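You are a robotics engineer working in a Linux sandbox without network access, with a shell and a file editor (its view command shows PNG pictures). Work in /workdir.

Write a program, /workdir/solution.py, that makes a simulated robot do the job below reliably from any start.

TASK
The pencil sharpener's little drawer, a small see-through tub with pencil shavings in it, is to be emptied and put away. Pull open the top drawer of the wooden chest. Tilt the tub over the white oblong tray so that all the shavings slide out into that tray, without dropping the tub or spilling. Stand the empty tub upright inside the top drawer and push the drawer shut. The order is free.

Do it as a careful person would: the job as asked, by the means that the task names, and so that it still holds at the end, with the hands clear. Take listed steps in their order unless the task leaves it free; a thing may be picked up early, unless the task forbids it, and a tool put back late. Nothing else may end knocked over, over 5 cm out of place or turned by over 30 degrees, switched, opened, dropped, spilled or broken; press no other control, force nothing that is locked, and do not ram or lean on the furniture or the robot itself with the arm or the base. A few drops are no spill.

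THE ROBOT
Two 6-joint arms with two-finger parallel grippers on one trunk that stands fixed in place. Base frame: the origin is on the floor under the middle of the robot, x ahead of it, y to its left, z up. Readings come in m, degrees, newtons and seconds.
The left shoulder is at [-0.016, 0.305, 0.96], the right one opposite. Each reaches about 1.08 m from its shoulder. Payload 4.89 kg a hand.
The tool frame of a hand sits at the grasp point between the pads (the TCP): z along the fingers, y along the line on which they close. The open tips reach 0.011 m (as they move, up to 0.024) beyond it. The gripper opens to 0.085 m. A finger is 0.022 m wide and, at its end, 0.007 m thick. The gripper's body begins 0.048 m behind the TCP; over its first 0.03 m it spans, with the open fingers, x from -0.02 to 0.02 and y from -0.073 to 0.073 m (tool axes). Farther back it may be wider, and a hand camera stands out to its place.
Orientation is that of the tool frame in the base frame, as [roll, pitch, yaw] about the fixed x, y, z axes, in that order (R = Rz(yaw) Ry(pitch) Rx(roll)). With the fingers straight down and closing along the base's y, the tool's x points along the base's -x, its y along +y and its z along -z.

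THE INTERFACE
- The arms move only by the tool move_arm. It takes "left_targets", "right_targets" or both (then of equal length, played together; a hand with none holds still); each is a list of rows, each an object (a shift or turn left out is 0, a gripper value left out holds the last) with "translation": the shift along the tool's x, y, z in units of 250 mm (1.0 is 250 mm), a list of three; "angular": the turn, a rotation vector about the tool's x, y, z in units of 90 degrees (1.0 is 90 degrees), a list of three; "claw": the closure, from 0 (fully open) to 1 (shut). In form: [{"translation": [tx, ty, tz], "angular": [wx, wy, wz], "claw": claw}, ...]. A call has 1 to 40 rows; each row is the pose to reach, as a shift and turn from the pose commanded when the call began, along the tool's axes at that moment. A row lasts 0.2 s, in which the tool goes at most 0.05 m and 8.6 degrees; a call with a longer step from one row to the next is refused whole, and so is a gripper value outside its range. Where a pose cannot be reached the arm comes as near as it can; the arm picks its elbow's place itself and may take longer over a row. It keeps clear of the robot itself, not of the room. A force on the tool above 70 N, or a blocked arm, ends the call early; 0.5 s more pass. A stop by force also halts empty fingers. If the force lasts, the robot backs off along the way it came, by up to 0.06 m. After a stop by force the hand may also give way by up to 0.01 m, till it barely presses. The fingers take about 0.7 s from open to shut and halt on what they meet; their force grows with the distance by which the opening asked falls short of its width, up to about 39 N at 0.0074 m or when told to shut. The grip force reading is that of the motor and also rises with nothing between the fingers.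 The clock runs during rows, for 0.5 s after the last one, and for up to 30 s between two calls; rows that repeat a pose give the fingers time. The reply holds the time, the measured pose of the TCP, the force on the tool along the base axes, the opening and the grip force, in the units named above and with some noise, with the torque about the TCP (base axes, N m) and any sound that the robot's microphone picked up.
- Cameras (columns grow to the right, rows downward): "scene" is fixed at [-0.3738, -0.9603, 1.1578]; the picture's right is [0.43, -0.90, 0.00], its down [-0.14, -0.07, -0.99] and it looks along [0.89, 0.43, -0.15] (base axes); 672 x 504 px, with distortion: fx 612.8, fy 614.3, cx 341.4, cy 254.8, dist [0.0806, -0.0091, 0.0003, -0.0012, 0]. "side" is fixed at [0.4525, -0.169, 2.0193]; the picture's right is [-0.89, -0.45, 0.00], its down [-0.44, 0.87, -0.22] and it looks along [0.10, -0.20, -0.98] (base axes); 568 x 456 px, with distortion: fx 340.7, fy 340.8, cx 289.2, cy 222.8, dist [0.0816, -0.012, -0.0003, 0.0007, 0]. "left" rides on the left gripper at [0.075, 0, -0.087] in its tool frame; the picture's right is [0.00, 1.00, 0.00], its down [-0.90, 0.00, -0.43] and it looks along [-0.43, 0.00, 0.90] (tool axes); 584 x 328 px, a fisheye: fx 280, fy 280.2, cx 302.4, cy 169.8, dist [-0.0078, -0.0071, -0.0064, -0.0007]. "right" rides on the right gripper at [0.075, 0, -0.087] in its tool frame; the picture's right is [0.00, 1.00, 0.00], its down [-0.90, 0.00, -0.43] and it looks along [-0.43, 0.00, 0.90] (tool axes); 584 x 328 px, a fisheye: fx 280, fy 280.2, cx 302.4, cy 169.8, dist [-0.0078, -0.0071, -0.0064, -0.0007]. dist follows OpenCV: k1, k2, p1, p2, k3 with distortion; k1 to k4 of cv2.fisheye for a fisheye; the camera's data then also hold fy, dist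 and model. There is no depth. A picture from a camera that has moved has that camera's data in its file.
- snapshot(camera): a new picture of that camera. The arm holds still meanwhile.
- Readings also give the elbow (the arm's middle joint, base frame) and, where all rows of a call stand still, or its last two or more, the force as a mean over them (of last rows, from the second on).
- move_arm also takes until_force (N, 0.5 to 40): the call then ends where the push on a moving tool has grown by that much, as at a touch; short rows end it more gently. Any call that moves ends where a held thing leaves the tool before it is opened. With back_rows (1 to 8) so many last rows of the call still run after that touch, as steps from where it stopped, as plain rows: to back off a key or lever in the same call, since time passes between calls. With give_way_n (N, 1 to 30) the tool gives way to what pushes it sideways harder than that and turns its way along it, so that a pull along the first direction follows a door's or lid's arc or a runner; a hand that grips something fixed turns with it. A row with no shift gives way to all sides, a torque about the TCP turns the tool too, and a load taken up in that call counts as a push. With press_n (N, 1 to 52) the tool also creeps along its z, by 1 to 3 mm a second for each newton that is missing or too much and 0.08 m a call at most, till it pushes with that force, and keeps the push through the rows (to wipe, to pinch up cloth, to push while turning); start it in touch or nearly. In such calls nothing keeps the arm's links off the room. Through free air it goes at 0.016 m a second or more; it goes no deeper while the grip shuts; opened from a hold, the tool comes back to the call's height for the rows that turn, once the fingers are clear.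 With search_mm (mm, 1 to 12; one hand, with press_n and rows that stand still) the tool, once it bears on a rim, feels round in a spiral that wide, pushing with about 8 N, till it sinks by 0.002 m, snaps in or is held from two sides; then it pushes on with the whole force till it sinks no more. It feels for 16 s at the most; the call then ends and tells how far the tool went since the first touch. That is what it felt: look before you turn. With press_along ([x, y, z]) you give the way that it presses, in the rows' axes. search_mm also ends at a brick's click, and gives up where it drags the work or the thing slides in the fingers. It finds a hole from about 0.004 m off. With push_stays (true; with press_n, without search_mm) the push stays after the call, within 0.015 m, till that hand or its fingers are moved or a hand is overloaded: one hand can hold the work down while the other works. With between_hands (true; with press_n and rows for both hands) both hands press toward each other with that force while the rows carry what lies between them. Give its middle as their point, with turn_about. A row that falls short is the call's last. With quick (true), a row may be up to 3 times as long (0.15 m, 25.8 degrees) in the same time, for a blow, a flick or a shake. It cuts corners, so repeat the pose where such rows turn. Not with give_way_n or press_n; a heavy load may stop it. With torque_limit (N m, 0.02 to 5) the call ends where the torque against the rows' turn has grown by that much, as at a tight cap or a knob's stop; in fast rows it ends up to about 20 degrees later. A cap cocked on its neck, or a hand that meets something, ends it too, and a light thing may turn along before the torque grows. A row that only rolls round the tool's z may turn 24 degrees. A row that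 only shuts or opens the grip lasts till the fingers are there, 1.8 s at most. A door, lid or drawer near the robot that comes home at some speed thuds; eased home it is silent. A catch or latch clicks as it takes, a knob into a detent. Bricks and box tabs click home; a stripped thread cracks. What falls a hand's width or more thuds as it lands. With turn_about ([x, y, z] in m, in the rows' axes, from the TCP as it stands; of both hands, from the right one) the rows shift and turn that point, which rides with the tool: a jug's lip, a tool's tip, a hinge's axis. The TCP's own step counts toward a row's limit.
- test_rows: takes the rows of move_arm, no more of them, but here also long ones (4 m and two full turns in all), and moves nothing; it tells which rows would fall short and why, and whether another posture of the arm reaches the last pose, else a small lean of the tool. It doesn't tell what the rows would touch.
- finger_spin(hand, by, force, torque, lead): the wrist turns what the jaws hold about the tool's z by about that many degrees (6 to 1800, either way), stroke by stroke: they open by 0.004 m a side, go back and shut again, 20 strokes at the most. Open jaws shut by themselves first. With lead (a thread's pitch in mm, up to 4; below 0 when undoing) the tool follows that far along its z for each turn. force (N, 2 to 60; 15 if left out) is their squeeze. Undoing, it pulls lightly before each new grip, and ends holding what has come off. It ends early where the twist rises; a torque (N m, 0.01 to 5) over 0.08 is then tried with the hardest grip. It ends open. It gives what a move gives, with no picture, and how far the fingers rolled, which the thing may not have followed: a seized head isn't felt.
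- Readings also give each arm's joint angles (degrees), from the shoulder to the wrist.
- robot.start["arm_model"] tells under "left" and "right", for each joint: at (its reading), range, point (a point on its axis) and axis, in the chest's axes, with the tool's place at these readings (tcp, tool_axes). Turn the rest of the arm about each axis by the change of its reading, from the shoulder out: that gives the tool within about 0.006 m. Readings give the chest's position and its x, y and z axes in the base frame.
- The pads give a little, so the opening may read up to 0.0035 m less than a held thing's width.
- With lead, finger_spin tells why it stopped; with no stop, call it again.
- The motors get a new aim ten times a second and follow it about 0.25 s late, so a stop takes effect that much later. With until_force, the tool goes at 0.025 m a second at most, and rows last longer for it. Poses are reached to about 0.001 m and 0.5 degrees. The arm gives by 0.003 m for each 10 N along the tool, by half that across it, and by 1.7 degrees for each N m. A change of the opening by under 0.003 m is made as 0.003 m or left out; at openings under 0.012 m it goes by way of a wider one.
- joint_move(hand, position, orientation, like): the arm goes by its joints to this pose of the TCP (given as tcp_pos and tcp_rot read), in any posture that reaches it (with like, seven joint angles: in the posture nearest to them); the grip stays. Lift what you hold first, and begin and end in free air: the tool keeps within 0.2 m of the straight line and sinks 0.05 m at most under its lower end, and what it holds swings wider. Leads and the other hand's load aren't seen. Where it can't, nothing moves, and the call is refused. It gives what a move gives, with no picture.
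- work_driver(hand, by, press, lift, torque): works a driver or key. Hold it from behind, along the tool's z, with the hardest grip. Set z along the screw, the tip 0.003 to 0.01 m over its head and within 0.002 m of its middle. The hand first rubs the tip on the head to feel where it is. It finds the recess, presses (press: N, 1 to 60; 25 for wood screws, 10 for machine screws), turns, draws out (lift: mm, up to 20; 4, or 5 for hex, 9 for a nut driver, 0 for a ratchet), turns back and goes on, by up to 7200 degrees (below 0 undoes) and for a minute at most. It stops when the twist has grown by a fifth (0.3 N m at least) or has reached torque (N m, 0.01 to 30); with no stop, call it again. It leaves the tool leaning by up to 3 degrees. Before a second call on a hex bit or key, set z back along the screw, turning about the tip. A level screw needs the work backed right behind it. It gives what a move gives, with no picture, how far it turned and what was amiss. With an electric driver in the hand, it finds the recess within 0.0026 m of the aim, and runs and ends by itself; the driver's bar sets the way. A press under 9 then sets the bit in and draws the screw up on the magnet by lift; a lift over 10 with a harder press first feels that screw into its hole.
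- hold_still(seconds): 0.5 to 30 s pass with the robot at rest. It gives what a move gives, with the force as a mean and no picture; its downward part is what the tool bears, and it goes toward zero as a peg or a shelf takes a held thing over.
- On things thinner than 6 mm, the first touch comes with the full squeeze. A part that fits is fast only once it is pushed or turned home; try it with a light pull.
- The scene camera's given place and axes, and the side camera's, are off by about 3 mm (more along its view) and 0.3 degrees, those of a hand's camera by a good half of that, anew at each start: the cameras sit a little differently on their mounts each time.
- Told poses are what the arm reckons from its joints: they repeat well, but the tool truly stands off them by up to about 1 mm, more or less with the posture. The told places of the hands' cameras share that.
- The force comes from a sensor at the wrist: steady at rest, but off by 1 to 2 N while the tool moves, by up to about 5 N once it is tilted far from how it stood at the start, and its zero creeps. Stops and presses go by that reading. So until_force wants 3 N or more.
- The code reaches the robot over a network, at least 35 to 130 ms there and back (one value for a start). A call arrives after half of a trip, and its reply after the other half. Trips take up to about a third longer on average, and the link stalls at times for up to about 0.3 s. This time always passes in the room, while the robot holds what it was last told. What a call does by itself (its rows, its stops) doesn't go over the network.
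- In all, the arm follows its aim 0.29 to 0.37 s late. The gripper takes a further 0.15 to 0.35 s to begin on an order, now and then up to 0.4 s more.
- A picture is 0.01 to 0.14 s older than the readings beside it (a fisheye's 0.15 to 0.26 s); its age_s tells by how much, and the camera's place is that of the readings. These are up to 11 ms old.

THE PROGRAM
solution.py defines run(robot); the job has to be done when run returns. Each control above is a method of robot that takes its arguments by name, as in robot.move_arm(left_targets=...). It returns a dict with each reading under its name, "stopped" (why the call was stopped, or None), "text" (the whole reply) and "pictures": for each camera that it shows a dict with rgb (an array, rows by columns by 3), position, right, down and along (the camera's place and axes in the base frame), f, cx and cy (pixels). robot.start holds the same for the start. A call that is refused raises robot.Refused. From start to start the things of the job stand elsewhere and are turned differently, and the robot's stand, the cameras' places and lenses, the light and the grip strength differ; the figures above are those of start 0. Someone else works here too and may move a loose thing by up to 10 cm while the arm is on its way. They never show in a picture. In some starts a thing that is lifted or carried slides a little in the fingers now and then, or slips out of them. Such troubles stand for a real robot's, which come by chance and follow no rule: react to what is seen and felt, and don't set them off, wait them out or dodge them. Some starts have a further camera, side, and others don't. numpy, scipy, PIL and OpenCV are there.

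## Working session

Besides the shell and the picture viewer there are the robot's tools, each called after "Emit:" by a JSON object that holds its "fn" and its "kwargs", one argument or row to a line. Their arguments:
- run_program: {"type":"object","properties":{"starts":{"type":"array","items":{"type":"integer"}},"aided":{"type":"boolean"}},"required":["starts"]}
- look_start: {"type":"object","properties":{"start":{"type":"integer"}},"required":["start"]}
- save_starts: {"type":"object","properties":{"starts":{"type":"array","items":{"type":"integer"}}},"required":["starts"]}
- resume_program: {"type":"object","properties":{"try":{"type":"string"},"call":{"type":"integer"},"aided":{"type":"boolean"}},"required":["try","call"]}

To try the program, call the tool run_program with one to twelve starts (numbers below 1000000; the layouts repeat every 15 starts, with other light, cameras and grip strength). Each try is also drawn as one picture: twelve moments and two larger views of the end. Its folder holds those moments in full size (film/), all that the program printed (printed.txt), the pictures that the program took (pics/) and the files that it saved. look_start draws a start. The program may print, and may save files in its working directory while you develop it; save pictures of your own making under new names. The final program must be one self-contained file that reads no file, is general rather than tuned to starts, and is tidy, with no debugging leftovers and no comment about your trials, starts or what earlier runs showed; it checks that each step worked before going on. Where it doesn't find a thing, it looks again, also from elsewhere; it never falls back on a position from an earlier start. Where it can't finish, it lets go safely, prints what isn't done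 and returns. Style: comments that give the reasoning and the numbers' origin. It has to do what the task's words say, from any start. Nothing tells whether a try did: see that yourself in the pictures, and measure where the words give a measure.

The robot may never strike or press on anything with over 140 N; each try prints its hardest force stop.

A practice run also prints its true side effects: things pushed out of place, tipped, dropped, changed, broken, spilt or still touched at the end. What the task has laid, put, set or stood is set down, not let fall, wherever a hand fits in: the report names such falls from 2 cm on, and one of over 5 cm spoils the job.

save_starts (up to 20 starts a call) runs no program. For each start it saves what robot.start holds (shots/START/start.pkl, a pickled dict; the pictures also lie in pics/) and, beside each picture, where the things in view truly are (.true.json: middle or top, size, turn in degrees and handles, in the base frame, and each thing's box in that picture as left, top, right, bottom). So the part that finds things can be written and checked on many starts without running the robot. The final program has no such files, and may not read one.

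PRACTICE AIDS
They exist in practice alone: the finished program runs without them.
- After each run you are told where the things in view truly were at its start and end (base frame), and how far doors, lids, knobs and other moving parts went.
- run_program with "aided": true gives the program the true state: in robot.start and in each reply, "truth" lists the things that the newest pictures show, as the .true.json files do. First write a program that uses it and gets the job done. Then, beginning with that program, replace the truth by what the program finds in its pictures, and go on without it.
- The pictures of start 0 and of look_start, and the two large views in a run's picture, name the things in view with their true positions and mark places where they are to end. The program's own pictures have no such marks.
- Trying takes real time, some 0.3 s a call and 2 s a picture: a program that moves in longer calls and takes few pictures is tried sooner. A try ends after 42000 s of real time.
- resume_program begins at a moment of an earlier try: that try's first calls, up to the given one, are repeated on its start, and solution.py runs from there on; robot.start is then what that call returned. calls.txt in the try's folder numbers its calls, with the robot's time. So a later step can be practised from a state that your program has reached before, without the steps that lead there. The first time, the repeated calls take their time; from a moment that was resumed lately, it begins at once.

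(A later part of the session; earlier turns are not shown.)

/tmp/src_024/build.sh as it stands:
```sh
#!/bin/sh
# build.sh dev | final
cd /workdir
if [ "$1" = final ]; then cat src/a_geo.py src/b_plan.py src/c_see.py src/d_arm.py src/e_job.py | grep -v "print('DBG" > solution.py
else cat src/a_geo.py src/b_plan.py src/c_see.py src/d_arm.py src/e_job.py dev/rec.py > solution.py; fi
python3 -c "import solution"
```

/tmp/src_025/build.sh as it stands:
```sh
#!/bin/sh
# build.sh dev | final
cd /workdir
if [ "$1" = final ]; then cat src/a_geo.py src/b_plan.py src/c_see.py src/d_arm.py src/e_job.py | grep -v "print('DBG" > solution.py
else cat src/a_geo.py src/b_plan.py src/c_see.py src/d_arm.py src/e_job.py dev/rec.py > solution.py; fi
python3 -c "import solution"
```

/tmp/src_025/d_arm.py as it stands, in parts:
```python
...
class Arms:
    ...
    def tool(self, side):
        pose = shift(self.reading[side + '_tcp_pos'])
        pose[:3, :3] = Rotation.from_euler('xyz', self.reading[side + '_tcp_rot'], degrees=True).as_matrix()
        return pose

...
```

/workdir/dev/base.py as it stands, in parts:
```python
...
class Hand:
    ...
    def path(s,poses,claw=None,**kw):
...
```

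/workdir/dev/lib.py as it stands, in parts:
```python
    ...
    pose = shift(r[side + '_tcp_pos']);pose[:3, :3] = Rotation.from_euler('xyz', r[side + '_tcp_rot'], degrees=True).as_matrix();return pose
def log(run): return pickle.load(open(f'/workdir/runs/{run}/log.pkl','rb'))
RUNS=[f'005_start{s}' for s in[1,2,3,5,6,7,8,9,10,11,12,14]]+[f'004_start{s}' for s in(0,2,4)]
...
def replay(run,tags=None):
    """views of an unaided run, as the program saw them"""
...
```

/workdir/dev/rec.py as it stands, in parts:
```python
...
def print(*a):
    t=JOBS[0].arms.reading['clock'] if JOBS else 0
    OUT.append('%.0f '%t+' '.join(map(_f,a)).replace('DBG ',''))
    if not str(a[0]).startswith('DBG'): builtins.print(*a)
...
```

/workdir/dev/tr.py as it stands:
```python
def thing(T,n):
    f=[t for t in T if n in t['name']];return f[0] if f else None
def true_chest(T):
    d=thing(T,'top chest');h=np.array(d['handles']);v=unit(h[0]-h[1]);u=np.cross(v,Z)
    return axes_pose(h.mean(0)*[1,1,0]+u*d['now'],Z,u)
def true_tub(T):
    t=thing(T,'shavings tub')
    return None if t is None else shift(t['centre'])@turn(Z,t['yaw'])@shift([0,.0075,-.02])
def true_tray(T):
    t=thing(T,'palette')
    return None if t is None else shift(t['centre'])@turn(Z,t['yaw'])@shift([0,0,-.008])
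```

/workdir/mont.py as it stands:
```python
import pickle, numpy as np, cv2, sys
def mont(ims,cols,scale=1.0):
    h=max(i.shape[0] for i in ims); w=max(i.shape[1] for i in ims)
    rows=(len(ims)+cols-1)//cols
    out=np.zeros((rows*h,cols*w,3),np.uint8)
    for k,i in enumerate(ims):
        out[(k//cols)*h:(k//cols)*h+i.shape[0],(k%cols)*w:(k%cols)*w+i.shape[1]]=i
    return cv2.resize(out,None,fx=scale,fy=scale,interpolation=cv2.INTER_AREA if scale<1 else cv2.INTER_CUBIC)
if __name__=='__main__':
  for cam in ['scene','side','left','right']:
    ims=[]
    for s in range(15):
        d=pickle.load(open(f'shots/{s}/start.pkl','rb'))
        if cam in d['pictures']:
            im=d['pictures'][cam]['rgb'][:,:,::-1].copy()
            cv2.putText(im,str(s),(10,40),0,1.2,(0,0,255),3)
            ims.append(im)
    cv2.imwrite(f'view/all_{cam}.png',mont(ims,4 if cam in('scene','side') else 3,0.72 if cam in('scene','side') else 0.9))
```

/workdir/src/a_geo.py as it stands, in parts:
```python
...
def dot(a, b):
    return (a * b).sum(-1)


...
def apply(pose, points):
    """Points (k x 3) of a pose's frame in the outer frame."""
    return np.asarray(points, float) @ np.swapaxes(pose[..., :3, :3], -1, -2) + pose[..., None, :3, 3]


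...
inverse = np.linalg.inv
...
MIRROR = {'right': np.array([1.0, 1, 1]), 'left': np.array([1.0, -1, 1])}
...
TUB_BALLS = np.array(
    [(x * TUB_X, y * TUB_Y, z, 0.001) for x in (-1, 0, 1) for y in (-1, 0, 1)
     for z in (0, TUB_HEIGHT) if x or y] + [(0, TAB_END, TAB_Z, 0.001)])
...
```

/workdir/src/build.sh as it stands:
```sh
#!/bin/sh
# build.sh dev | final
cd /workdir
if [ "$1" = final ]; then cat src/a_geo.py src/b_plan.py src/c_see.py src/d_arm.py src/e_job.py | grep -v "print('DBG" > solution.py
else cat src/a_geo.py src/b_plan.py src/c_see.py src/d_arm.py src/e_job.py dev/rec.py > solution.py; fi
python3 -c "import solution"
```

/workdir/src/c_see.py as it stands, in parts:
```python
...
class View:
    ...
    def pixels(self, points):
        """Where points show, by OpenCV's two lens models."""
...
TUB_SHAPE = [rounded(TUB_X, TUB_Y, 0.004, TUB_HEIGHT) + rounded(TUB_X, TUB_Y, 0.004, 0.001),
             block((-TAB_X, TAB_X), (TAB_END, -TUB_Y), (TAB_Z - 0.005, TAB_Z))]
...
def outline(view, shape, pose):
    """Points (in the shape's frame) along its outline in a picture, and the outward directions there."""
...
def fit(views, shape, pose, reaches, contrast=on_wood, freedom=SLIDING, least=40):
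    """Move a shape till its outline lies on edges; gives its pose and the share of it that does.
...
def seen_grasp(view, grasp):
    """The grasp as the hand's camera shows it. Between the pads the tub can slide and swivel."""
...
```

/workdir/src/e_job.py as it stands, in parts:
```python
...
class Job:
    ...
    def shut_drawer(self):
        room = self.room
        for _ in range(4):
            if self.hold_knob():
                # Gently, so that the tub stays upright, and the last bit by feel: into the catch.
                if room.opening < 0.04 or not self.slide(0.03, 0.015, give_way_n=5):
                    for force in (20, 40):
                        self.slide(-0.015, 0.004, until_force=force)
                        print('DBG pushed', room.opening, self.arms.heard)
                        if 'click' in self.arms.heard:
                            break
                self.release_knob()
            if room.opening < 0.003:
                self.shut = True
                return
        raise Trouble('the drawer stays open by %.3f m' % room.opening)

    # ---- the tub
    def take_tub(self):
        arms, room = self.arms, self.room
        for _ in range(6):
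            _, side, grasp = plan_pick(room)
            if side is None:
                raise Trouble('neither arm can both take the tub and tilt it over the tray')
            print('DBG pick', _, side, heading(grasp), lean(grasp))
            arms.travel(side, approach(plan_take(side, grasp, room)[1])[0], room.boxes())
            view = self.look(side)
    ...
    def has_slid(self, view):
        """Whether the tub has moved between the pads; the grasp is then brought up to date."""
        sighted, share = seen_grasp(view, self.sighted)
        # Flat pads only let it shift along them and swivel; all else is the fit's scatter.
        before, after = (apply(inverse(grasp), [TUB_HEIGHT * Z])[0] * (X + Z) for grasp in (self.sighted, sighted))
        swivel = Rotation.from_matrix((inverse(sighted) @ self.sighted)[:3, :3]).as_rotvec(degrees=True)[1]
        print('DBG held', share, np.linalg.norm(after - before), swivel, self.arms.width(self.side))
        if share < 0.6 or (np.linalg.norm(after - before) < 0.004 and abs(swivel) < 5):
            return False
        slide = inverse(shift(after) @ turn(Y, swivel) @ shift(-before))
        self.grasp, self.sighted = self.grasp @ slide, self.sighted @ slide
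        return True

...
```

```bash
cd /workdir; cat src/c_see.py; cat dev/rec.py; cat dev/sum.sh
```

```text
# -------------------------------------------------------------------- seeing
class View:
    """A picture with its camera, and its colours in terms that exposure and colour cast leave alone.

    light is the logarithm of the brightness. warmth (red against blue) and green are differences
    of logarithms, counted from the grey of the walls, which a camera's first picture mostly shows:
    shade does not change them. tint is red less blue, which a white glare does not change.
    """

    def __init__(self, picture, first=None):
        self.place = np.array(picture['position'], float)
        self.axes = np.array([picture[k] for k in ('right', 'down', 'along')], float)
        self.focal = np.array([picture['f'], picture.get('fy', picture['f'])])
        self.centre = np.array([picture['cx'], picture['cy']])
        self.lens = np.array(picture.get('dist', np.zeros(5)), float)
        self.fisheye = picture.get('model') == 'fisheye'
        self.rgb = np.asarray(picture['rgb'], np.float32)
        smooth = cv2.GaussianBlur(self.rgb, (0, 0), 0.7) + 6        # the 6 calms the grain in the dark
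        r, g, b = np.log(smooth).transpose(2, 0, 1)
        self.light, self.warmth, self.green = (r + g + b) / 3, r - b, g - (r + b) / 2
        self.grey = self._commonest_grey() if first is None else first.grey
        self.warmth -= self.grey[0]
        self.green -= self.grey[1]
        cast = float(np.exp(self.grey[0] / 2))
        self.tint = smooth[..., 0] / cast - smooth[..., 2] * cast
        self.free = np.ones(r.shape, np.uint8)      # where the room is in sight

    def _commonest_grey(self):
        # The commonest colour, with a bonus if there is also oak, which is 0.39 warmer.
        bright = self.light > np.percentile(self.light, 95) - 1.1
        counts, values = np.histogram(self.warmth[bright], np.arange(-0.7, 1.1, 0.01))
        shares = ndimage.gaussian_filter1d(counts / counts.sum(), 3)
        warmth = values[np.argmax(shares[:-39] * (shares[39:] + 1e-4) ** 0.3)]
        return warmth, np.median(self.green[bright & (np.abs(self.warmth - warmth) < 0.05)])

    def pixels(self, points):
        """Where points show, by OpenCV's two lens models."""
        x, y, z = np.moveaxis((points - self.place) @ self.axes.T, -1, 0)
        k = self.lens
        if self.fisheye:
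            r = np.hypot(x, y) + 1e-12
            angle = np.arctan2(r, z)
            scale = np.where(angle < 1.3, angle * np.polyval([*k[::-1], 1], angle ** 2), angle) / r
            u, v = x * scale, y * scale
        else:
            x, y = x / np.maximum(z, 0.01), y / np.maximum(z, 0.01)
            r2 = np.minimum(x * x + y * y, 2.5)
            scale = np.polyval([k[4], k[1], k[0], 1], r2) + np.clip(2 * (k[2] * y + k[3] * x), -0.1, 0.1)
            u, v = x * scale + k[3] * r2, y * scale + k[2] * r2
        return self.centre + self.focal * np.stack([u, v], -1)

    def rays(self, pixels):
        matrix = np.array([[self.focal[0], 0, self.centre[0]], [0, self.focal[1], self.centre[1]], [0, 0, 1]])
        undo = cv2.fisheye.undistortPoints if self.fisheye else cv2.undistortPoints
        flat = undo(np.array(pixels, float).reshape(-1, 1, 2), matrix, self.lens).reshape(np.shape(pixels))
        return unit(flat @ self.axes[:2] + self.axes[2])

    def cover(self, points):
        """A mask of the pixels within the hull of the points."""
        hull = cv2.convexHull(self.pixels(points).round().astype(np.int32))
        return cv2.fillConvexPoly(np.zeros_like(self.free), hull, 1)

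    def without(self, pose, points):
        """Leaves out what a thing before the camera hides."""
        self.free[self.cover(apply(pose, points)) > 0] = 0
        return self


class HandView(View):
    """A picture from a hand's camera, whose corners are black and which shows the fingers."""

    def __init__(self, picture, tool, width, first=None):
        super().__init__(picture, first)
        self.tool, self.place = tool, place(tool @ CAMERA)     # so that both share the arm's error
        # The camera sits up to 3 mm off its told place, nearly all the play that the tub has between
        # the jaws. The far edges of the open, black pads show by how much, summed over its pictures.
        offsets = np.linspace(-0.007, 0.007, 57)
        self.pad_edges = np.zeros((2, len(offsets))) if first is None else first.pad_edges
        for edge, s in zip(self.pad_edges, (-1, 1) if width > 0.084 else ()):
            z, y = np.meshgrid(np.linspace(-0.018, 0.008, 14), s * 0.0425 + offsets, indexing='ij')
            light = sample(self.light, self.pixels(apply(tool, np.stack([0 * y - 0.011, y, z], -1))))
            edge -= s * np.median(ndimage.gaussian_filter1d(light, 2, order=1), 0)
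        if self.pad_edges.max(1).min() > 0.1:
            self.place -= offsets[self.pad_edges.argmax(1)].mean() * tool[:3, 1]
        rows, columns = np.indices(self.free.shape)
        self.free[np.hypot(columns - self.centre[0], rows - self.centre[1]) > 1.04 * self.focal[0]] = 0
        for s in (-1, 1):
            self.without(tool, block((-0.013, 0.013), (s * (width / 2 - 0.003), s * 0.053), (-0.03, 0.013)))
            self.without(tool, block((-0.02, 0.018), (s * width / 2, s * 0.074), (-0.06, -0.028))
                         + block((-0.021, 0.021), (s * 0.012, s * 0.044), (-0.07, -0.065)))


def sample(layer, pixels):
    """A picture's values at a 2-D array of pixels; 0 outside it."""
    return cv2.remap(layer, pixels.astype(np.float32), None, cv2.INTER_LINEAR)


def block(xs, ys, zs):
    return list(itertools.product(xs, ys, zs))


def rounded(x, y, radius, z):
    """Points round a level oblong with these half sides and round corners."""
    return [(sx * (x - radius * (1 - np.cos(a))), sy * (y - radius * (1 - np.sin(a))), z)
            for sx in (-1, 1) for sy in (-1, 1) for a in np.linspace(0, np.pi / 2, 4)]


# Shapes, as lists of convex parts.
TOP_SHAPE = [block((TOP_FRONT, TOP_BACK), (-TOP_HALF, TOP_HALF), (TOP_Z - 0.025, TOP_Z))]
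TRAY_SHAPE = [rounded(TRAY_X, TRAY_Y, 0.018, TRAY_HEIGHT) + rounded(TRAY_X - 0.008, TRAY_Y - 0.008, 0.012, 0)]
TUB_SHAPE = [rounded(TUB_X, TUB_Y, 0.004, TUB_HEIGHT) + rounded(TUB_X, TUB_Y, 0.004, 0.001),
             block((-TAB_X, TAB_X), (TAB_END, -TUB_Y), (TAB_Z - 0.005, TAB_Z))]
HELD_TUB = TUB_BALLS[:, :3] * 1.06        # what it hides from the hand's camera
KNOB_SHAPE = [[(x, KNOB_RADIUS * np.cos(a), KNOB_RADIUS * np.sin(a))
               for x in (-0.001, 0.001) for a in np.radians(np.arange(0, 360, 20))]]


def outline(view, shape, pose):
    """Points (in the shape's frame) along its outline in a picture, and the outward directions there."""
    parts = [np.array(part) for part in shape]
    eye = apply(inverse(pose), [view.place])[0]
    along = unit(unit(parts[0] - eye).mean(0))
    across = np.linalg.svd(along[None])[2][1:]

    def flat(points):       # as a lens without distortion shows them, where edges stay straight
        return (1000 * (points - eye) @ across.T / ((points - eye) @ along)[:, None]).astype(np.float32)

    hulls = [part[cv2.convexHull(flat(part), returnPoints=False).ravel()] for part in parts]
    spacing = np.linalg.norm(hulls[0] - np.roll(hulls[0], 1, 0), axis=1).sum() / 150
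    points, normals = [], []
    for hull in hulls:
        ring = np.vstack([hull, hull[:1]])
        knots = np.cumsum(np.r_[0, np.linalg.norm(np.diff(ring, axis=0), axis=1)])
        here, ahead = (np.stack([np.interp(np.arange(0, knots[-1] - spacing / 2, spacing) + d, knots, c)
                                 for c in ring.T], -1) for d in (0, spacing / 4))
        normal = unit(view.pixels(apply(pose, ahead)) - view.pixels(apply(pose, here)))[:, ::-1] * (1, -1)
        inward = view.pixels(apply(pose, 0.99 * here + 0.01 * hull.mean(0))) - view.pixels(apply(pose, here))
        shown = [all(cv2.pointPolygonTest(flat(other), p.tolist(), False) < 0 for other in hulls if other is not hull)
                 for p in flat(here)]
        points.append(here[shown])
        normals.append((-np.sign(dot(normal, inward))[:, None] * normal)[shown])
    return np.vstack(points), np.vstack(normals)


def on_wood(view, step):
    """The edge of a grey, white or black thing before the oak, whose tint is about 50."""
    return np.maximum(step(view.tint), 0) / 22


def of_tray(view, step):
    """Where the white tray fills the picture the oak is dark, and its warmth tells more than its tint."""
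    return np.maximum(on_wood(view, step), step(view.warmth) / 0.17)


def of_wood(view, step):
    return np.maximum(-step(view.warmth), 0) / 0.25


def of_tub(view, step):
    """The smoky tub has a warmth of 0.2, between the oak's and that of all that is grey or white."""
    return np.abs(step(view.warmth)) / 0.1


def on_anything(view, step):
    return np.hypot(step(view.warmth), step(view.light) / 2) / 0.06


def on_grey(view, step):
    return np.maximum(-step(view.warmth), 0) / 0.08


SLIDING = ((X, Y), (Z,))        # the shifts and turns that are open to a thing that stands


def fit(views, shape, pose, reaches, contrast=on_wood, freedom=SLIDING, least=40):
    """Move a shape till its outline lies on edges; gives its pose and the share of it that does.

    Each round tries a grid of poses within its reach, on edges blurred to match. The share
    is 0 where fewer than least of the outline's 150 points are in sight.
    """
    shifts, turns = freedom
    count = len(shifts) + len(turns)
    middle = np.mean(shape[0], 0)
    radius = np.linalg.norm(shape[0] - middle, axis=1).max()

    def moved(amounts):     # a turn's amount is how far it takes the shape's corner
        move = shift(middle + amounts[:len(shifts)] @ np.array(shifts))
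        for axis, amount in zip(turns, amounts[len(shifts):]):
            move = move @ turn(axis, np.degrees(amount / radius))
        return pose @ move @ shift(-middle)

    trials = np.column_stack(grid(*[np.linspace(-1, 1, 9)] * count))
    taps = np.arange(-32, 33)
    for reach in reaches:
        edges, slopes = [], []
        for view in views:
            points, normals = outline(view, shape, pose)
            pixels = view.pixels(apply(pose, points))
            slope = np.stack([dot(view.pixels(apply(moved(1e-4 * e), points)) - pixels, normals) / 1e-4
                              for e in np.eye(count)])
            # Profiles across the outline: the reach spans 16 taps, and the blur is 3 of them.
            tap = max(reach * view.focal[0] / np.linalg.norm(apply(pose, [middle]) - view.place) / 16, 0.3)
            lines = pixels[:, None] + tap * taps[:, None] * normals[:, None]
            seen = sample(view.free, lines[:, 24:41]).all(1)
            if seen.any():
                def step(layer):
                    return ndimage.gaussian_filter1d(sample(layer, lines[seen]), 3, order=1) * 3 * np.sqrt(2 * np.pi)
                clear = ndimage.minimum_filter1d(sample(view.free, lines[seen]), 9)
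                edges.append(np.tanh(contrast(view, step)) * clear)
                slopes.append(slope[:, seen] / tap)
        if sum(map(len, edges)) < least:
            return pose, 0.0
        edges, slopes, best = np.vstack(edges), np.hstack(slopes), np.zeros(count)
        for span in (reach, reach / 4):
            at = 32 + (best + span * trials) @ slopes
            shares = sample(edges, np.stack([at, 0 * at + np.arange(len(edges))], -1)).mean(1)
            best = best + span * trials[shares.argmax()]
        pose = moved(best)
    return pose, float(shares.max())


def best_of(fits):
    return max(fits, key=lambda found: found[1])


def find_chest(views):
    """The chest's rough pose: of all boxes of its size, the one that covers the oak in the pictures.

    Also gives the share of the oak that it accounts for.
    """
    upper, lower, votes = [], [], []
    for view in views:
        pixels = np.stack(np.meshgrid(*[np.arange(4, n, 9) for n in view.free.shape[::-1]]), -1)
        light, warmth, green = (sample(cv2.blur(a, (5, 5)), pixels) for a in (view.light, view.warmth, view.green))
        # Oak has a warmth of 0.4 and a green of 0.025; the desk is redder, the bucket greener.
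        # Bright grey is wall or floor and speaks against. The rest may be in front of the chest.
        oak = (np.abs(warmth - 0.365) < 0.165) & (np.abs(green - 0.026) < 0.034) & (light > np.log(40))
        vote = (oak - 0.7 * ((np.abs(warmth) < 0.13) & (light > np.log(75)))) * sample(view.free, pixels)
        rays = view.rays(pixels)
        used = (vote != 0) & (rays[..., 2] < -0.02)
        # Seen from above, a ray is a line from where it passes the top's height to the floor.
        for ends, z in ((upper, min(TOP_Z, view.place[2])), (lower, 0)):
            ends.append((view.place + rays[used] * ((z - view.place[2]) / rays[used][:, 2:]))[:, :2])
        votes.append(vote[used])
    upper, lower, votes = np.vstack(upper), np.vstack(lower), np.concatenate(votes)
    half = np.array([(TOP_BACK - FACE_X) / 2, FRONT_HALF])

    def best_place(centres, angle, every):
        axes = turn(Z, angle)[:2, :2]
        arm = ((upper - lower)[::every] @ axes / 2).astype(np.float32)
        x, y = (((upper + lower)[::every] @ axes / 2).astype(np.float32).T[:, None]
                - (centres @ axes).astype(np.float32).T[..., None])
        meets = ((np.abs(x) < half[0] + np.abs(arm[:, 0])) & (np.abs(y) < half[1] + np.abs(arm[:, 1]))
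                 & (np.abs(x * arm[:, 1] - y * arm[:, 0]) < np.abs(arm) @ half[::-1]))
        sums = meets @ votes[::every]
        return sums.max(), centres[sums.argmax()], angle

    around = np.column_stack(grid(*[np.linspace(-1, 1, 7)] * 2))
    everywhere = np.column_stack(grid(*[np.arange(-1.5, 1.51, 0.08)] * 2))
    total, centre, angle = max((best_place(everywhere, a, 3) for a in range(0, 180, 12)), key=lambda f: f[0])
    for span in (0.1, 0.06, 0.03, 0.015, 0.008):
        total, centre, angle = max((best_place(centre + span * around, angle + span * a, 1)
                                    for a in np.linspace(-120, 120, 7)), key=lambda f: f[0])
    if turn(Z, angle)[:2, 0] @ centre < 0:      # its drawers face the robot
        angle += 180
    chest = shift(np.r_[centre, 0]) @ turn(Z, angle) @ shift(-(TOP_BACK + FACE_X) / 2 * X)
    return chest, total / max((votes > 0).sum(), 300)


CELL = 0.003        # the side of a map's cell


def level_map(frame, xs, ys, z):
    """The points of a map's cells over a level oblong."""
    x, y = np.meshgrid(np.arange(*xs, CELL), np.arange(*ys, CELL), indexing='ij')
    return apply(frame, np.stack([x, y, 0 * x + z], -1))


def disc(radius):
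    size = 2 * round(radius / CELL) + 1
    return cv2.getStructuringElement(cv2.MORPH_ELLIPSE, (size, size))


def patches(mask, radius):
    """The mask's connected parts into which a disc of that radius fits, the largest first."""
    labels, count = ndimage.label(cv2.morphologyEx(mask.astype(np.uint8), cv2.MORPH_OPEN, disc(radius), borderValue=0))
    return sorted((labels == k + 1 for k in range(count)), key=lambda patch: -patch.sum())


def box_round(points, margin, zs):
    (x, y), sides, angle = cv2.minAreaRect(points[:, :2].astype(np.float32))
    return box(shift([x, y, 0]) @ turn(Z, angle), *[(-s / 2 - margin, s / 2 + margin) for s in sides], zs)


class TopMap:
    """What the hand's pictures show on the chest's top."""

    def __init__(self, views, chest):
        self.views, self.chest = views, chest
        self.points = level_map(chest, (TOP_FRONT + 0.006, TOP_BACK - 0.005), (0.006 - TOP_HALF, TOP_HALF - 0.005), TOP_Z)
        self.pixels = [view.pixels(self.points) for view in views]
        self.seen, self.bare, self.light = [], [], []
        for view, pixels in zip(views, self.pixels):
            seen = sample(view.free, pixels) > 0
            light, warmth, tint = (cv2.blur(sample(a, pixels), (3, 3)) for a in (view.light, view.warmth, view.tint))
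            oak = seen & (warmth > 0.28)
            if oak.sum() < 100:
                raise Trouble("the chest's top is not where it was expected")
            light -= np.median(light[oak])
            # In shade oak keeps its warmth, under glare its tint. The tub halves both.
            colour = np.maximum(warmth / np.median(warmth[oak]), tint / np.median(tint[oak]))
            self.seen.append(seen)
            self.bare.append(seen & (colour > 0.72) & (light > -0.7))
            self.light.append(np.where(seen, light, -np.inf))
        self.taken = np.any(self.seen, 0) & ~np.any(self.bare, 0)
        self.light = np.max(self.light, 0)

    def behind(self, shape, pose):
        """The cells that a thing hides in any of the pictures, and 0.01 m round them."""
        corners = apply(pose, np.vstack(shape))
        hidden = np.max([sample(view.cover(corners), pixels) for view, pixels in zip(self.views, self.pixels)], 0)
        return cv2.dilate(hidden, disc(0.01)) > 0

    def _best_cover(self, votes, foot):
        means = cv2.filter2D(votes.astype(np.float32), -1, foot / foot.sum(), borderType=cv2.BORDER_CONSTANT)
        return self.points[np.unravel_index(means.argmax(), means.shape)], means.max()

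    def tray(self):
        # Pale cells speak for the tray and others against it; those out of sight count half.
        votes = np.where(np.any(self.seen, 0), self.taken & (self.light > -0.6), 0.5)
        found = []
        for angle in range(0, 180, 12):
            cells = level_map(turn(Z, heading(self.chest) - angle), (-0.12, 0.121), (-0.12, 0.121), 0)
            spot, mean = self._best_cover(votes, (np.abs(cells) <= (TRAY_X, TRAY_Y, 1)).all(-1))
            found.append((shift(spot) @ turn(Z, angle), mean))
        found.sort(key=lambda f: -f[1])
        return best_of(fit(self.views, TRAY_SHAPE, pose, (0.025, 0.012, 0.004), of_tray) for pose, _ in found[:3])

    def tub(self, tray):
        # Tries the three places where grey cells best fill a disc of the tub's size.
        votes = self.taken & (self.light > -0.6) & ~self.behind(TRAY_SHAPE, tray)
        found = [(None, 0.0)]
        for _ in range(3):
            spot, mean = self._best_cover(votes, disc(0.04))
            if mean > 0.3:
                found += [fit(self.views, TUB_SHAPE, shift(spot) @ turn(Z, angle), (0.025, 0.012, 0.004))
                          for angle in range(0, 360, 30)]
            votes &= np.linalg.norm(self.points - spot, axis=-1) > 0.05
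        return best_of(found)

    def clutter(self, tray, tub):
        """Boxes round all else: made for the letter tray, whose walls rise 0.065 m and flare out 0.016 m."""
        mask = self.taken & (self.light < 0.15)      # what is brighter than that is glare
        mask &= ~self.behind(TRAY_SHAPE, tray) & ~self.behind(TUB_SHAPE, tub)
        return [box_round(self.points[patch], 0.024, (TOP_Z, TOP_Z + 0.073)) for patch in patches(mask, 0.015)]


def drawer_contents(view, room):
    """Boxes round what lies on the open drawer's grey floor, and round what the picture leaves out."""
    drawer = room.drawer()
    cells = level_map(np.eye(4), (INSIDE_X, room.opening + TOP_FRONT), (-INSIDE_HALF, INSIDE_HALF), DRAWER_FLOOR)
    points, toward = apply(drawer, cells), apply(inverse(drawer), [view.place]) - cells
    pixels = view.pixels(points)
    shown = sample(view.free, pixels) > 0
    # The oak of the drawer's front and of the top hides a strip of the floor.
    over_front, under_top = (cells[..., 0] + toward[..., 0] / toward[..., 2] * (z - DRAWER_FLOOR) for z in (FRONT_TOP, TOP_Z))
    seen = shown & (over_front > INSIDE_X) & (under_top < room.opening + TOP_FRONT - 0.015)
    light, warmth, green = (a - np.median(a[seen]) for a in (sample(b, pixels) for b in (view.light, view.warmth, view.green)))
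    taken = seen & ((np.hypot(warmth, 2 * green) > 0.25) | (light < -1))
    # The margin takes in a coloured thing's pale parts.
    return ([box_round(points[patch], 0.02, (DRAWER_FLOOR, DRAWER_FLOOR + 0.03)) for patch in patches(taken, 0.003)]
            + [box_round(points[patch], 0, (DRAWER_FLOOR, DRAWER_FLOOR + 0.03)) for patch in patches(~shown, 0.02)])


def stands(view, tub):
    """Whether the tub is upright where it was let go in the drawer; tipping would take it 0.03 m away."""
    seen, share = fit([view], TUB_SHAPE, tub, (0.015, 0.006, 0.003), on_grey)
    print('DBG stands', share, apart(seen, tub))
    return share > 0.3 and apart(seen, tub)[0] < 0.012      # its pale outline scores 0.4 to 0.6


def speckled(view, tub):
    """The share of the tub's inside that is speckled: shavings are, while the edges behind it are lines."""
    inside = view.cover(apply(tub, rounded(TUB_X - 0.004, TUB_Y - 0.004, 0.004, TUB_HEIGHT))) > 0
    light = np.minimum(view.light, np.median(view.light[inside]) + 0.15)        # dims the walls' glints
    fine = cv2.GaussianBlur(light, (0, 0), 0.8) - cv2.GaussianBlur(light, (0, 0), 2.5)
    dy, dx = np.gradient(fine)
    xx, xy, yy = (cv2.GaussianBlur(a, (0, 0), 3) for a in (dx * dx, dx * dy, dy * dy))
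    # The lesser eigenvalue of the structure tensor is high only where the light varies every way.
    rough = np.sqrt(np.maximum((xx + yy) / 2 - np.hypot((xx - yy) / 2, xy), 0))
    # Shavings give 0.015 and more, the camera's grain 0.005 at most.
    patchy = cv2.morphologyEx((rough > 0.009).astype(np.uint8), cv2.MORPH_OPEN, np.ones((21, 21), np.uint8))
    return patchy[inside].mean()


def seen_grasp(view, grasp):
    """The grasp as the hand's camera shows it. Between the pads the tub can slide and swivel."""
    view = copy.copy(view)
    view.free = np.ones_like(view.free)         # the rim is in front of the fingers
    x, y, z = grasp[:3, :3].T
    loose, tight = ((x, z), (y,)), ((y,), (x, z))
    found = []
    for swivel, reach in itertools.product((0, -8, 8, -20, 20), (0.004, 0.015)):
        tub = view.tool @ turn(Y, swivel) @ inverse(grasp)
        for freedom, reaches in ((loose, (reach, 0.004)), (tight, (0.003,)), (loose, (0.003,))):
            tub, share = fit([view], TUB_SHAPE, tub, reaches, on_anything, freedom)
        # Of two poses that fit about as well, the less changed one is the likelier.
        far, angle = apart(tub @ grasp, view.tool)
        found.append((inverse(tub) @ view.tool, share - 4 * far - 0.003 * angle))
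    return best_of(found)


# ---- DEV RECORDER
import pickle, time, traceback, builtins
LOG=[];OUT=[];_run=run;JOBS=[]
def _f(a):
    if isinstance(a,(float,np.floating)): return '%.3f'%a if abs(a)>.02 else '%.4f'%a
    if isinstance(a,(tuple,list,np.ndarray)) and np.ndim(a)==1: return '('+' '.join(map(_f,a))+')'
    return str(a)
def print(*a):
    t=JOBS[0].arms.reading['clock'] if JOBS else 0
    OUT.append('%.0f '%t+' '.join(map(_f,a)).replace('DBG ',''))
    if not str(a[0]).startswith('DBG'): builtins.print(*a)
_look=Job.look
def look(self,camera,picture=None):
    if not JOBS: JOBS.append(self)
    picture=picture or self.arms.picture(camera)
    st=[f.name for f in traceback.extract_stack()[:-1] if f.name not in('look_at','<listcomp>')]
    room=getattr(self,'room',None)
    LOG.append((st[-1],camera,dict(picture),{**{k:v for k,v in self.arms.reading.items() if k not in('pictures','arm_model')},'room':dict(vars(room)) if room else None,'grasp':getattr(self,'grasp',None),'sighted':getattr(self,'sighted',None)}))
    return _look(self,camera,picture)
Job.look=look
_send=Arms.send
def send(self,side,rows,**o):
    s=_send(self,side,rows,**o)
    x=[l[:200] for l in self.reading['text'].split('\n') if not l.startswith(('left_','right_','chest','clock')) and 'joints allow' not in l and 'as much as was asked' not in l]
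    if x: print('DBG REPLY',side,self.width(side),str(x))
    return s
Arms.send=send
def run(robot):
    try: _run(robot)
    except Exception: print(traceback.format_exc())
    finally: pickle.dump(LOG,open('log.pkl','wb'));open('out.txt','w').write('\n'.join(OUT)+'\n')
#!/bin/bash
# sum.sh 026 : the least scores and anything unusual
cd /workdir/runs
grep "REPLY\|Taking\|Stopped\|Not done\|search\|Trace" $1_*/out.txt | grep -v "heard: click\|\[.hardest" | cut -c1-220 | sed 's/.out.txt//' | head -30
for k in top survey knob near aimed tray held stands; do echo -n "$k min "; cat $1_*/out.txt | awk -v k=$k '$2==k && $3+0==$3 {print $3}' | sort -n | head -2 | tr '\n' ' '; done; echo
echo -n "tub min "; cat $1_*/out.txt | awk '$2=="survey"{print $4}' | sort -n | head -2 | tr '\n' ' '
echo -n "left max "; cat $1_*/out.txt | awk '$2=="left"{print $3}' | sort -n | tail -2 | tr '\n' ' '
echo -n "touch max "; cat $1_*/out.txt | awk '$2=="touch"{print $4}' | sort -n | tail -2 | tr '\n' ' '; echo
awk '$2=="held" && ($4>0.003 || $5>3.5 || $5<-3.5){print FILENAME,$0}' $1_*/out.txt
for f in $1_*/out.txt; do n=$(grep -c " pick \| survey " $f); [ $n -ne 3 ] && echo "$f picks+surveys $n"; done; true
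```

```bash
cd /workdir; cat runs/028_start156/out.txt | cut -c1-200; echo; grep -n "held" runs/028_start159/out.txt
```

```text
11 top 0.421 (0.0055 0.596)
11 survey 0.768 0.577
22 knob 0.577 -0.0049 -0.0017
28 knob grip 0.034 (-1.200 5.800 -0.300)
39 opening felt 0.295 seen 0.290 0.525
52 survey 0.801 0.528
52 pick 0.834 right 90.000 134.000
73 near 0.577 0.0037 0.422
78 at None 0.710 (0.0008 0.422)
80 grip 0.077 27.300
82 pour 0.636 140.000
86 held 0.947 0.0002 -0.960 0.076
86 tray 0.825 (0.0025 0.656)
90 aimed 0.871
90 held 0.934 0.0002 1.292 0.076
101 held 0.973 0.0005 -1.262 0.076
101 left 0.0000
106 stow 0 3
112 held 0.942 0.0004 -1.299 0.076
119 touch True 0.0013
124 stands 0.485 (0.0049 0.634)
141 knob grip 0.034 (1.400 2.500 0.300)
149 REPLY left 0.034 ['heard: click']
149 pushed 0.0036 heard: click
152 opening felt 0.0036 seen -0.0001 0.528
160 knob grip 0.034 (2.100 4.200 -0.300)
161 pushed 0.0023 
164 pushed -0.0035 
168 opening felt -0.0035 seen 0.0004 0.524
173 The tub is emptied and stands in the shut drawer.

12:82 held 0.964 0.0004 0.163 0.077
15:87 held 0.806 0.0011 -5.184 0.077
17:93 held 0.957 0.0012 4.903 0.077
20:97 held 0.796 0.0004 1.570 0.077
21:108 held 0.968 0.0007 4.505 0.077
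24:119 held 0.891 0.0010 3.527 0.077
```

```bash
cd /workdir; cat runs/028_start159/out.txt | cut -c1-160; cat dev/v.py; python3 dev/v.py 028_start159 75 125 3 .8; cat runs/02[568]*/out.txt | grep "pushed\|opening felt -\?0.00" | awk '{$1="";print}' | paste - - | sort | head -60
```

```text
10 top 0.363 (0.0195 0.110)
10 survey 0.823 0.552
18 knob 0.514 -0.0017 -0.0006
24 knob grip 0.034 (3.400 0.500 -0.500)
35 opening felt 0.241 seen 0.242 0.478
48 survey 0.824 0.592
48 pick 0.801 right -90.000 142.000
68 near 0.626 0.0028 0.070
73 at None 0.773 (0.0008 0.211)
75 grip 0.078 35.700
77 pour 0.402 140.000
82 held 0.964 0.0004 0.163 0.077
82 tray 0.745 (0.0047 0.187)
87 aimed 0.850
87 held 0.806 0.0011 -5.184 0.077
90 pour 0.362 140.000
93 held 0.957 0.0012 4.903 0.077
93 tray 0.715 (0.0047 0.094)
97 aimed 0.850
97 held 0.796 0.0004 1.570 0.077
108 held 0.968 0.0007 4.505 0.077
108 left 0.0000
114 stow 0.191 3
119 held 0.891 0.0010 3.527 0.077
126 touch True 0.0040
131 stands 0.558 (0.0024 0.845)
143 knob grip 0.034 (2.100 1.000 0.500)
151 REPLY right 0.034 ['heard: click']
151 pushed 0.0003 heard: click
154 opening felt 0.0003 seen -0.0004 0.504
158 The tub is emptied and stands in the shut drawer.
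import sys;sys.path.insert(0,'/workdir/dev')
from lib import *
# v.py run t0 t1 cols scale
ims=[]
for t,c,v,r in replay(sys.argv[1]):
    if float(sys.argv[2])<=r['clock']<=float(sys.argv[3]):
        im=bgr(v);room=r['room']
        if r['grasp'] is not None and r['sighted'] is not None and c in MIRROR: draw(im,v,TUB_SHAPE,v.tool@inverse(r['sighted']))
        elif room and room.tub is not None: draw(im,v,TUB_SHAPE,room.tub)
        if room and room.tray is not None: draw(im,v,TRAY_SHAPE,room.tray,1,(255,0,0))
        ims.append(label(im,'%.0f %s'%(r['clock'],t)))
save(mont(ims,int(sys.argv[4]),float(sys.argv[5])))
 opening felt -0.0002 seen 0.0001 0.538	 pushed -0.0037 heard: click
 opening felt -0.0004 seen 0.0004 0.544	
 opening felt -0.0013 seen 0.0003 0.458	 pushed 0.0003 heard: click
 opening felt -0.0019 seen -0.0003 0.466	 pushed -0.0004 heard: click
 opening felt -0.0029 seen 0.0007 0.567	 pushed -0.0002 heard: click
 opening felt -0.0035 seen 0.0004 0.524	 pushed -0.0013 heard: click
 opening felt -0.0037 seen 0.0002 0.578	 pushed -0.0019 heard: click
 opening felt 0.0003 seen -0.0004 0.504	 pushed -0.0029 heard: click
 pushed -0.0000 heard: click	 opening felt -0.0000 seen -0.0000 0.611
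 pushed -0.0000 heard: click	 opening felt -0.0000 seen -0.0010 0.613
 pushed -0.0002 heard: click	 opening felt -0.0002 seen -0.0002 0.623
 pushed -0.0002 heard: click	 opening felt -0.0002 seen -0.0008 0.545
 pushed -0.0002 heard: click	 opening felt -0.0002 seen -0.0019 0.522
 pushed -0.0002 heard: click	 opening felt -0.0002 seen 0.0002 0.560
 pushed -0.0003 heard: click	 opening felt -0.0003 seen -0.0001 0.437
 pushed -0.0005 heard: click	 opening felt -0.0005 seen -0.0012 0.545
 pushed -0.0007 heard: click	 opening felt -0.0007 seen -0.0013 0.571
 pushed -0.0007 heard: click	 opening felt -0.0007 seen 0.0006 0.447
 pushed -0.0009 heard: click	 opening felt -0.0009 seen -0.0001 0.647
 pushed -0.0009 heard: click	 opening felt -0.0009 seen 0.0001 0.627
 pushed -0.0010 heard: click	 opening felt -0.0010 seen -0.0004 0.463
 pushed -0.0010 heard: click	 opening felt -0.0010 seen -0.0010 0.577
 pushed -0.0011 heard: click	 opening felt -0.0011 seen -0.0003 0.573
 pushed -0.0011 heard: click	 opening felt -0.0011 seen -0.0005 0.563
 pushed -0.0011 heard: click	 opening felt -0.0011 seen -0.0007 0.531
 pushed -0.0011 heard: click	 opening felt -0.0011 seen 0.0001 0.547
 pushed -0.0013 heard: click	 opening felt -0.0013 seen -0.0005 0.584
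 pushed -0.0015 heard: click	 opening felt -0.0015 seen 0.0005 0.617
 pushed -0.0023 heard: click	 opening felt -0.0023 seen 0.0004 0.522
 pushed -0.0024 heard: click	 opening felt -0.0024 seen 0.0009 0.508
 pushed -0.0041 heard: click	 opening felt -0.0041 seen -0.0003 0.464
 pushed -0.0049 heard: click	 opening felt -0.0049 seen 0.0011 0.604
 pushed -0.0066 heard: click	 opening felt -0.0066 seen -0.0020 0.623
 pushed 0.0001 heard: click	 opening felt 0.0001 seen -0.0005 0.527
 pushed 0.0001 heard: click	 opening felt 0.0001 seen 0.0001 0.458
 pushed 0.0003 heard: click	 opening felt 0.0003 seen -0.0001 0.583
 pushed 0.0023	 pushed -0.0035
 pushed 0.0036 heard: click	 opening felt 0.0036 seen -0.0001 0.528
```

View /workdir/view/a.png

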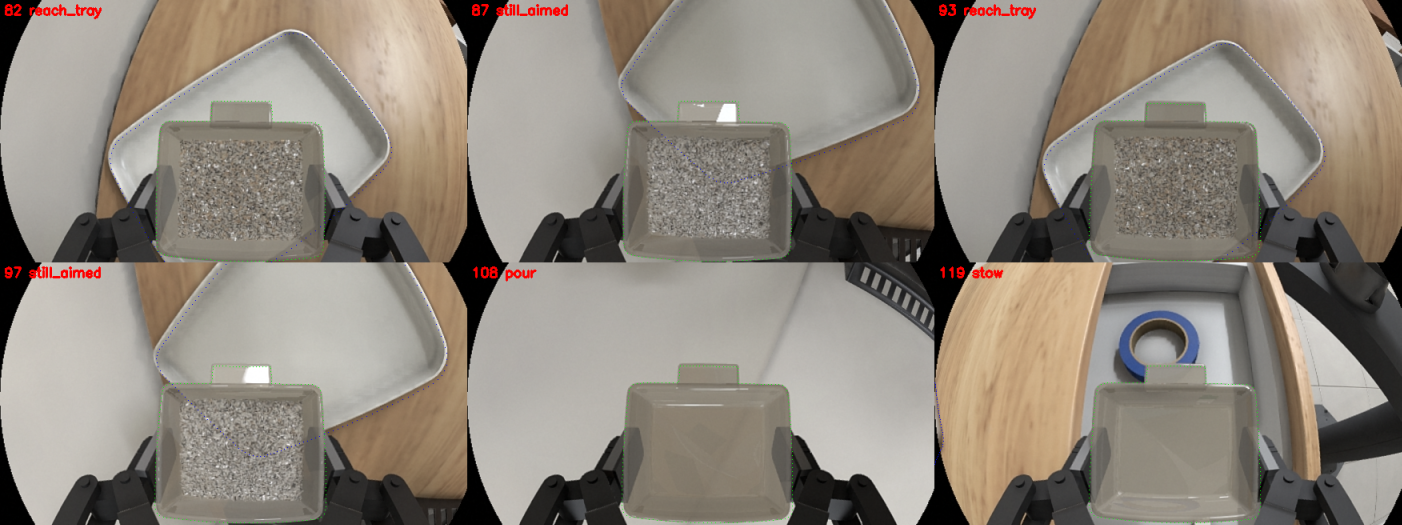

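```bash
cd /workdir; cat dev/lib.py; cat > dev/t_slid.py <<'E'
import sys;sys.path.insert(0,'/workdir/dev')
from lib import *
import glob,os
rows=[]
for d in sorted(glob.glob('/workdir/runs/'+sys.argv[1])):
    n=os.path.basename(d)
    if not os.path.exists(d+'/log.pkl'): continue
    for t,c,v,r in replay(n):
        if r['grasp'] is None or r['sighted'] is None or c not in MIRROR or t=='take_tub': continue
        g=r['sighted']
        s,share=seen_grasp(v,g)
        pts=TUB_BALLS[:,:3]
        vv=copy.copy(v);vv.free=np.ones_like(v.free)
        same=fit([vv],TUB_SHAPE,v.tool@inverse(g),(0.0003,),on_anything)[1]
        o,nn=outline(v,TUB_SHAPE,v.tool@inverse(g))
        dpx=np.abs(dot(v.pixels(apply(v.tool@inverse(s),o))-v.pixels(apply(v.tool@inverse(g),o)),nn))
        sw=Rotation.from_matrix((inverse(s)@g)[:3,:3]).as_rotvec(degrees=True)[1]
        rows.append((n,t,share,same,sw,dpx.mean(),dpx.max()))
rows.sort(key=lambda r:-abs(r[4]))
for r in rows[:14]: print(r[0],r[1],' '.join('%.2f'%x for x in r[2:]))
a=np.array([r[2:] for r in rows]);print(len(a));print(np.percentile(a,[0,1,5,50,95,99,100],axis=0).round(2)); print(np.sort(a[:,0]-a[:,1])[-8:])
E
time python3 dev/t_slid.py '02[68]*'
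```

```text
import sys,time,pickle,json,glob
sys.path.insert(0,'/workdir')
from mont import mont
for f in('a_geo','b_plan','c_see'): exec(compile(open(f'/workdir/src/{f}.py').read(),f'/workdir/src/{f}.py','exec'))
exec(open('/workdir/dev/tr.py').read())
np.set_printoptions(precision=3,suppress=True,linewidth=200)
def shot(s):
    d=pickle.load(open(f'/workdir/shots/{s}/start.pkl','rb'));T={}
    for f in glob.glob(f'/workdir/shots/{s}/pics/*.true.json'):
        for t in json.load(open(f))['things']: T[t['name']]=t
    d['truth']=list(T.values());return d
def save(im,n='a'): cv2.imwrite(f'/workdir/view/{n}.png',im)
def bgr(v,k=1): return cv2.resize(np.clip(v.rgb[:,:,::-1],0,255).astype(np.uint8),None,fx=k,fy=k,interpolation=cv2.INTER_CUBIC)
def gray(a,lo,hi): return cv2.cvtColor(np.clip((np.nan_to_num(a)-lo)/(hi-lo)*255,0,255).astype(np.uint8),cv2.COLOR_GRAY2BGR)
def label(im,t): cv2.putText(im,str(t),(5,18),0,.55,(0,0,255),2);return im
def tool_of(r,side):
    pose = shift(r[side + '_tcp_pos']);pose[:3, :3] = Rotation.from_euler('xyz', r[side + '_tcp_rot'], degrees=True).as_matrix();return pose
def log(run): return pickle.load(open(f'/workdir/runs/{run}/log.pkl','rb'))
RUNS=[f'005_start{s}' for s in[1,2,3,5,6,7,8,9,10,11,12,14]]+[f'004_start{s}' for s in(0,2,4)]
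def mkview(c,p,first=None,r=None):
    if c not in MIRROR: return View(p,first)
    if r is None: return HandView(p,axes_pose(p['position'],np.array(p['along']),np.array(p['right']))@inverse(CAMERA),0.0839,first)
    return HandView(p,tool_of(r,c),r[c+'_width'],first)
_F={}
def firsts(run):
    s=int(run.split('start')[1])
    if s not in _F:
        if s<80: _F[s]={c:mkview(c,p) for c,p in shot(s)['pictures'].items()}
        else: _F[s]={f.split('_')[-1][:-4]:mkview(f.split('_')[-1][:-4],loadpic(f)) for f in glob.glob(f'/workdir/runs/*_start{s}/pics/000_*.png')}
    return _F[s]
def loadpic(f):
    p=json.load(open(f[:-4]+'.json'));p['rgb']=cv2.imread(f)[:,:,::-1];return p
def rview(run,c,p,r=None): return mkview(c,p,firsts(run)[c],r)
def err(true,est):
    d=inverse(true)@est;return np.r_[place(d)*1000,heading(d)].round(1)
def draw(im,v,shape,pose,k=1,col=(0,255,0)):
    P,N=outline(v,shape,pose)
    for p in v.pixels(apply(pose,P)): cv2.circle(im,tuple(((p+.5)*k-.5).round().astype(int).tolist()),0 if k<2 else 1,col,-1)
    return im
def views(run,tags=None,cams=('left','right')):
    _F.pop(int(run.split('start')[1]),None)
    for t,c,p,r in log(run):
        if c in cams:
            v=rview(run,c,p,r if c in MIRROR else None)
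            if tags is None or t in tags: yield t,c,v,r
def replay(run,tags=None):
    """views of an unaided run, as the program saw them"""
    F={}
    for t,c,p,r in log(run):
        v=mkview(c,p,F.get(c),r if c in MIRROR else None);F.setdefault(c,v)
        if r['room']: 
            room=Room(r['room']['chest']);vars(room).update(r['room']);r['room']=room
        if tags is None or t in tags: yield t,c,v,r
028_start159 still_aimed 0.81 0.76 -5.18 1.30 3.80
028_start159 reach_tray 0.96 0.82 4.90 1.33 3.30
028_start159 pour 0.97 0.86 4.51 1.27 3.84
028_start159 stow 0.89 0.82 3.53 1.45 4.87
028_start165 stow 0.92 0.89 -2.24 1.24 3.04
028_start159 still_aimed 0.80 0.76 1.57 0.56 1.38
028_start166 pour 0.97 0.95 -1.54 0.79 1.87
026_start144 pour 0.99 0.96 -1.49 0.91 2.69
026_start141 pour 0.98 0.90 -1.36 0.99 2.50
028_start165 still_aimed 0.96 0.93 -1.36 0.52 1.54
028_start156 stow 0.94 0.91 -1.30 0.82 2.02
028_start156 still_aimed 0.93 0.90 1.29 0.73 1.70
026_start145 still_aimed 0.97 0.94 -1.28 0.78 2.08
028_start156 pour 0.97 0.95 -1.26 0.59 1.33
98
[[ 0.8   0.76 -5.18  0.29  0.74]
 [ 0.81  0.76 -2.33  0.3   0.74]
 [ 0.87  0.79 -1.36  0.37  0.85]
 [ 0.96  0.93 -0.05  0.74  1.77]
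 [ 0.99  0.97  1.15  1.3   3.33]
 [ 0.99  0.98  4.52  1.45  3.87]
 [ 0.99  0.98  4.9   1.55  4.87]]
[0.073 0.074 0.085 0.093 0.096 0.108 0.109 0.134]
real	0m25.949s
user	0m27.019s
sys	0m1.384s
```

```bash
cd /workdir; cp -r src /tmp/src_028; python3 - <<'E'
p='/workdir/src/e_job.py';s=open(p).read()
a="""        if share < 0.6 or (np.linalg.norm(after - before) < 0.004 and abs(swivel) < 5):
"""
b="""        # Those two scatter by up to 0.002 m and 5 degrees.
        if share < 0.6 or (np.linalg.norm(after - before) < 0.004 and abs(swivel) < 7):
"""
assert a in s;s=s.replace(a,b)
a="""                        if 'click' in self.arms.heard:
                            break
"""
b="""                        if 'click' in self.arms.heard:
                            room.opening = 0.0
                            break
"""
assert a in s;s=s.replace(a,b)
open(p,'w').write(s)
E
src/build.sh dev; grep -rh "stopped" runs/02[4-8]*/calls.txt | cut -c1-200 | sed 's/[0-9.-]\+/N/g' | sort | uniq -c | sort -rn | head; grep -h REPLY runs/02[1-8]*/out.txt | sed 's/[0-9.-]\+/N/g' | cut -c1-220| sort | uniq -c | sort -rn | head -12
```

```text
     89 N REPLY right N ["right joints allow a turn about the tool's z of: [N, N]"]
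     42 N REPLY left N ["left joints allow a turn about the tool's z of: [N, N]"]
     30 N REPLY left N ['heard: click']
     13 N REPLY right N ['heard: click']
     11 N REPLY right N ['hardest press of base, trunk or arm so far: N N', 'stops so far: N']
      1 N REPLY right N ['the right forearm leant on something, up to N N', 'hardest press of base, trunk or arm so far: N N', 'stops so far: N', 'stopped in row N (right hand): the arm was blocked (forearm on something outside)
      1 N REPLY right N ['heard: click', 'hardest press of base, trunk or arm so far: N N', 'stops so far: N']
      1 N REPLY right N ["right joints allow a turn about the tool's z of: [N, N]", 'heard: click']
      1 N REPLY right N ["right hand out of reach, approached as far as the arm can: row N (row N: the arm would meet the robot's body; short by N m and N degrees)", "right joints allow a turn about the tool's z of: [N, N]"]
      1 N REPLY left N ["left joints allow a turn about the tool's z of: [N, N]", 'heard: click']
```

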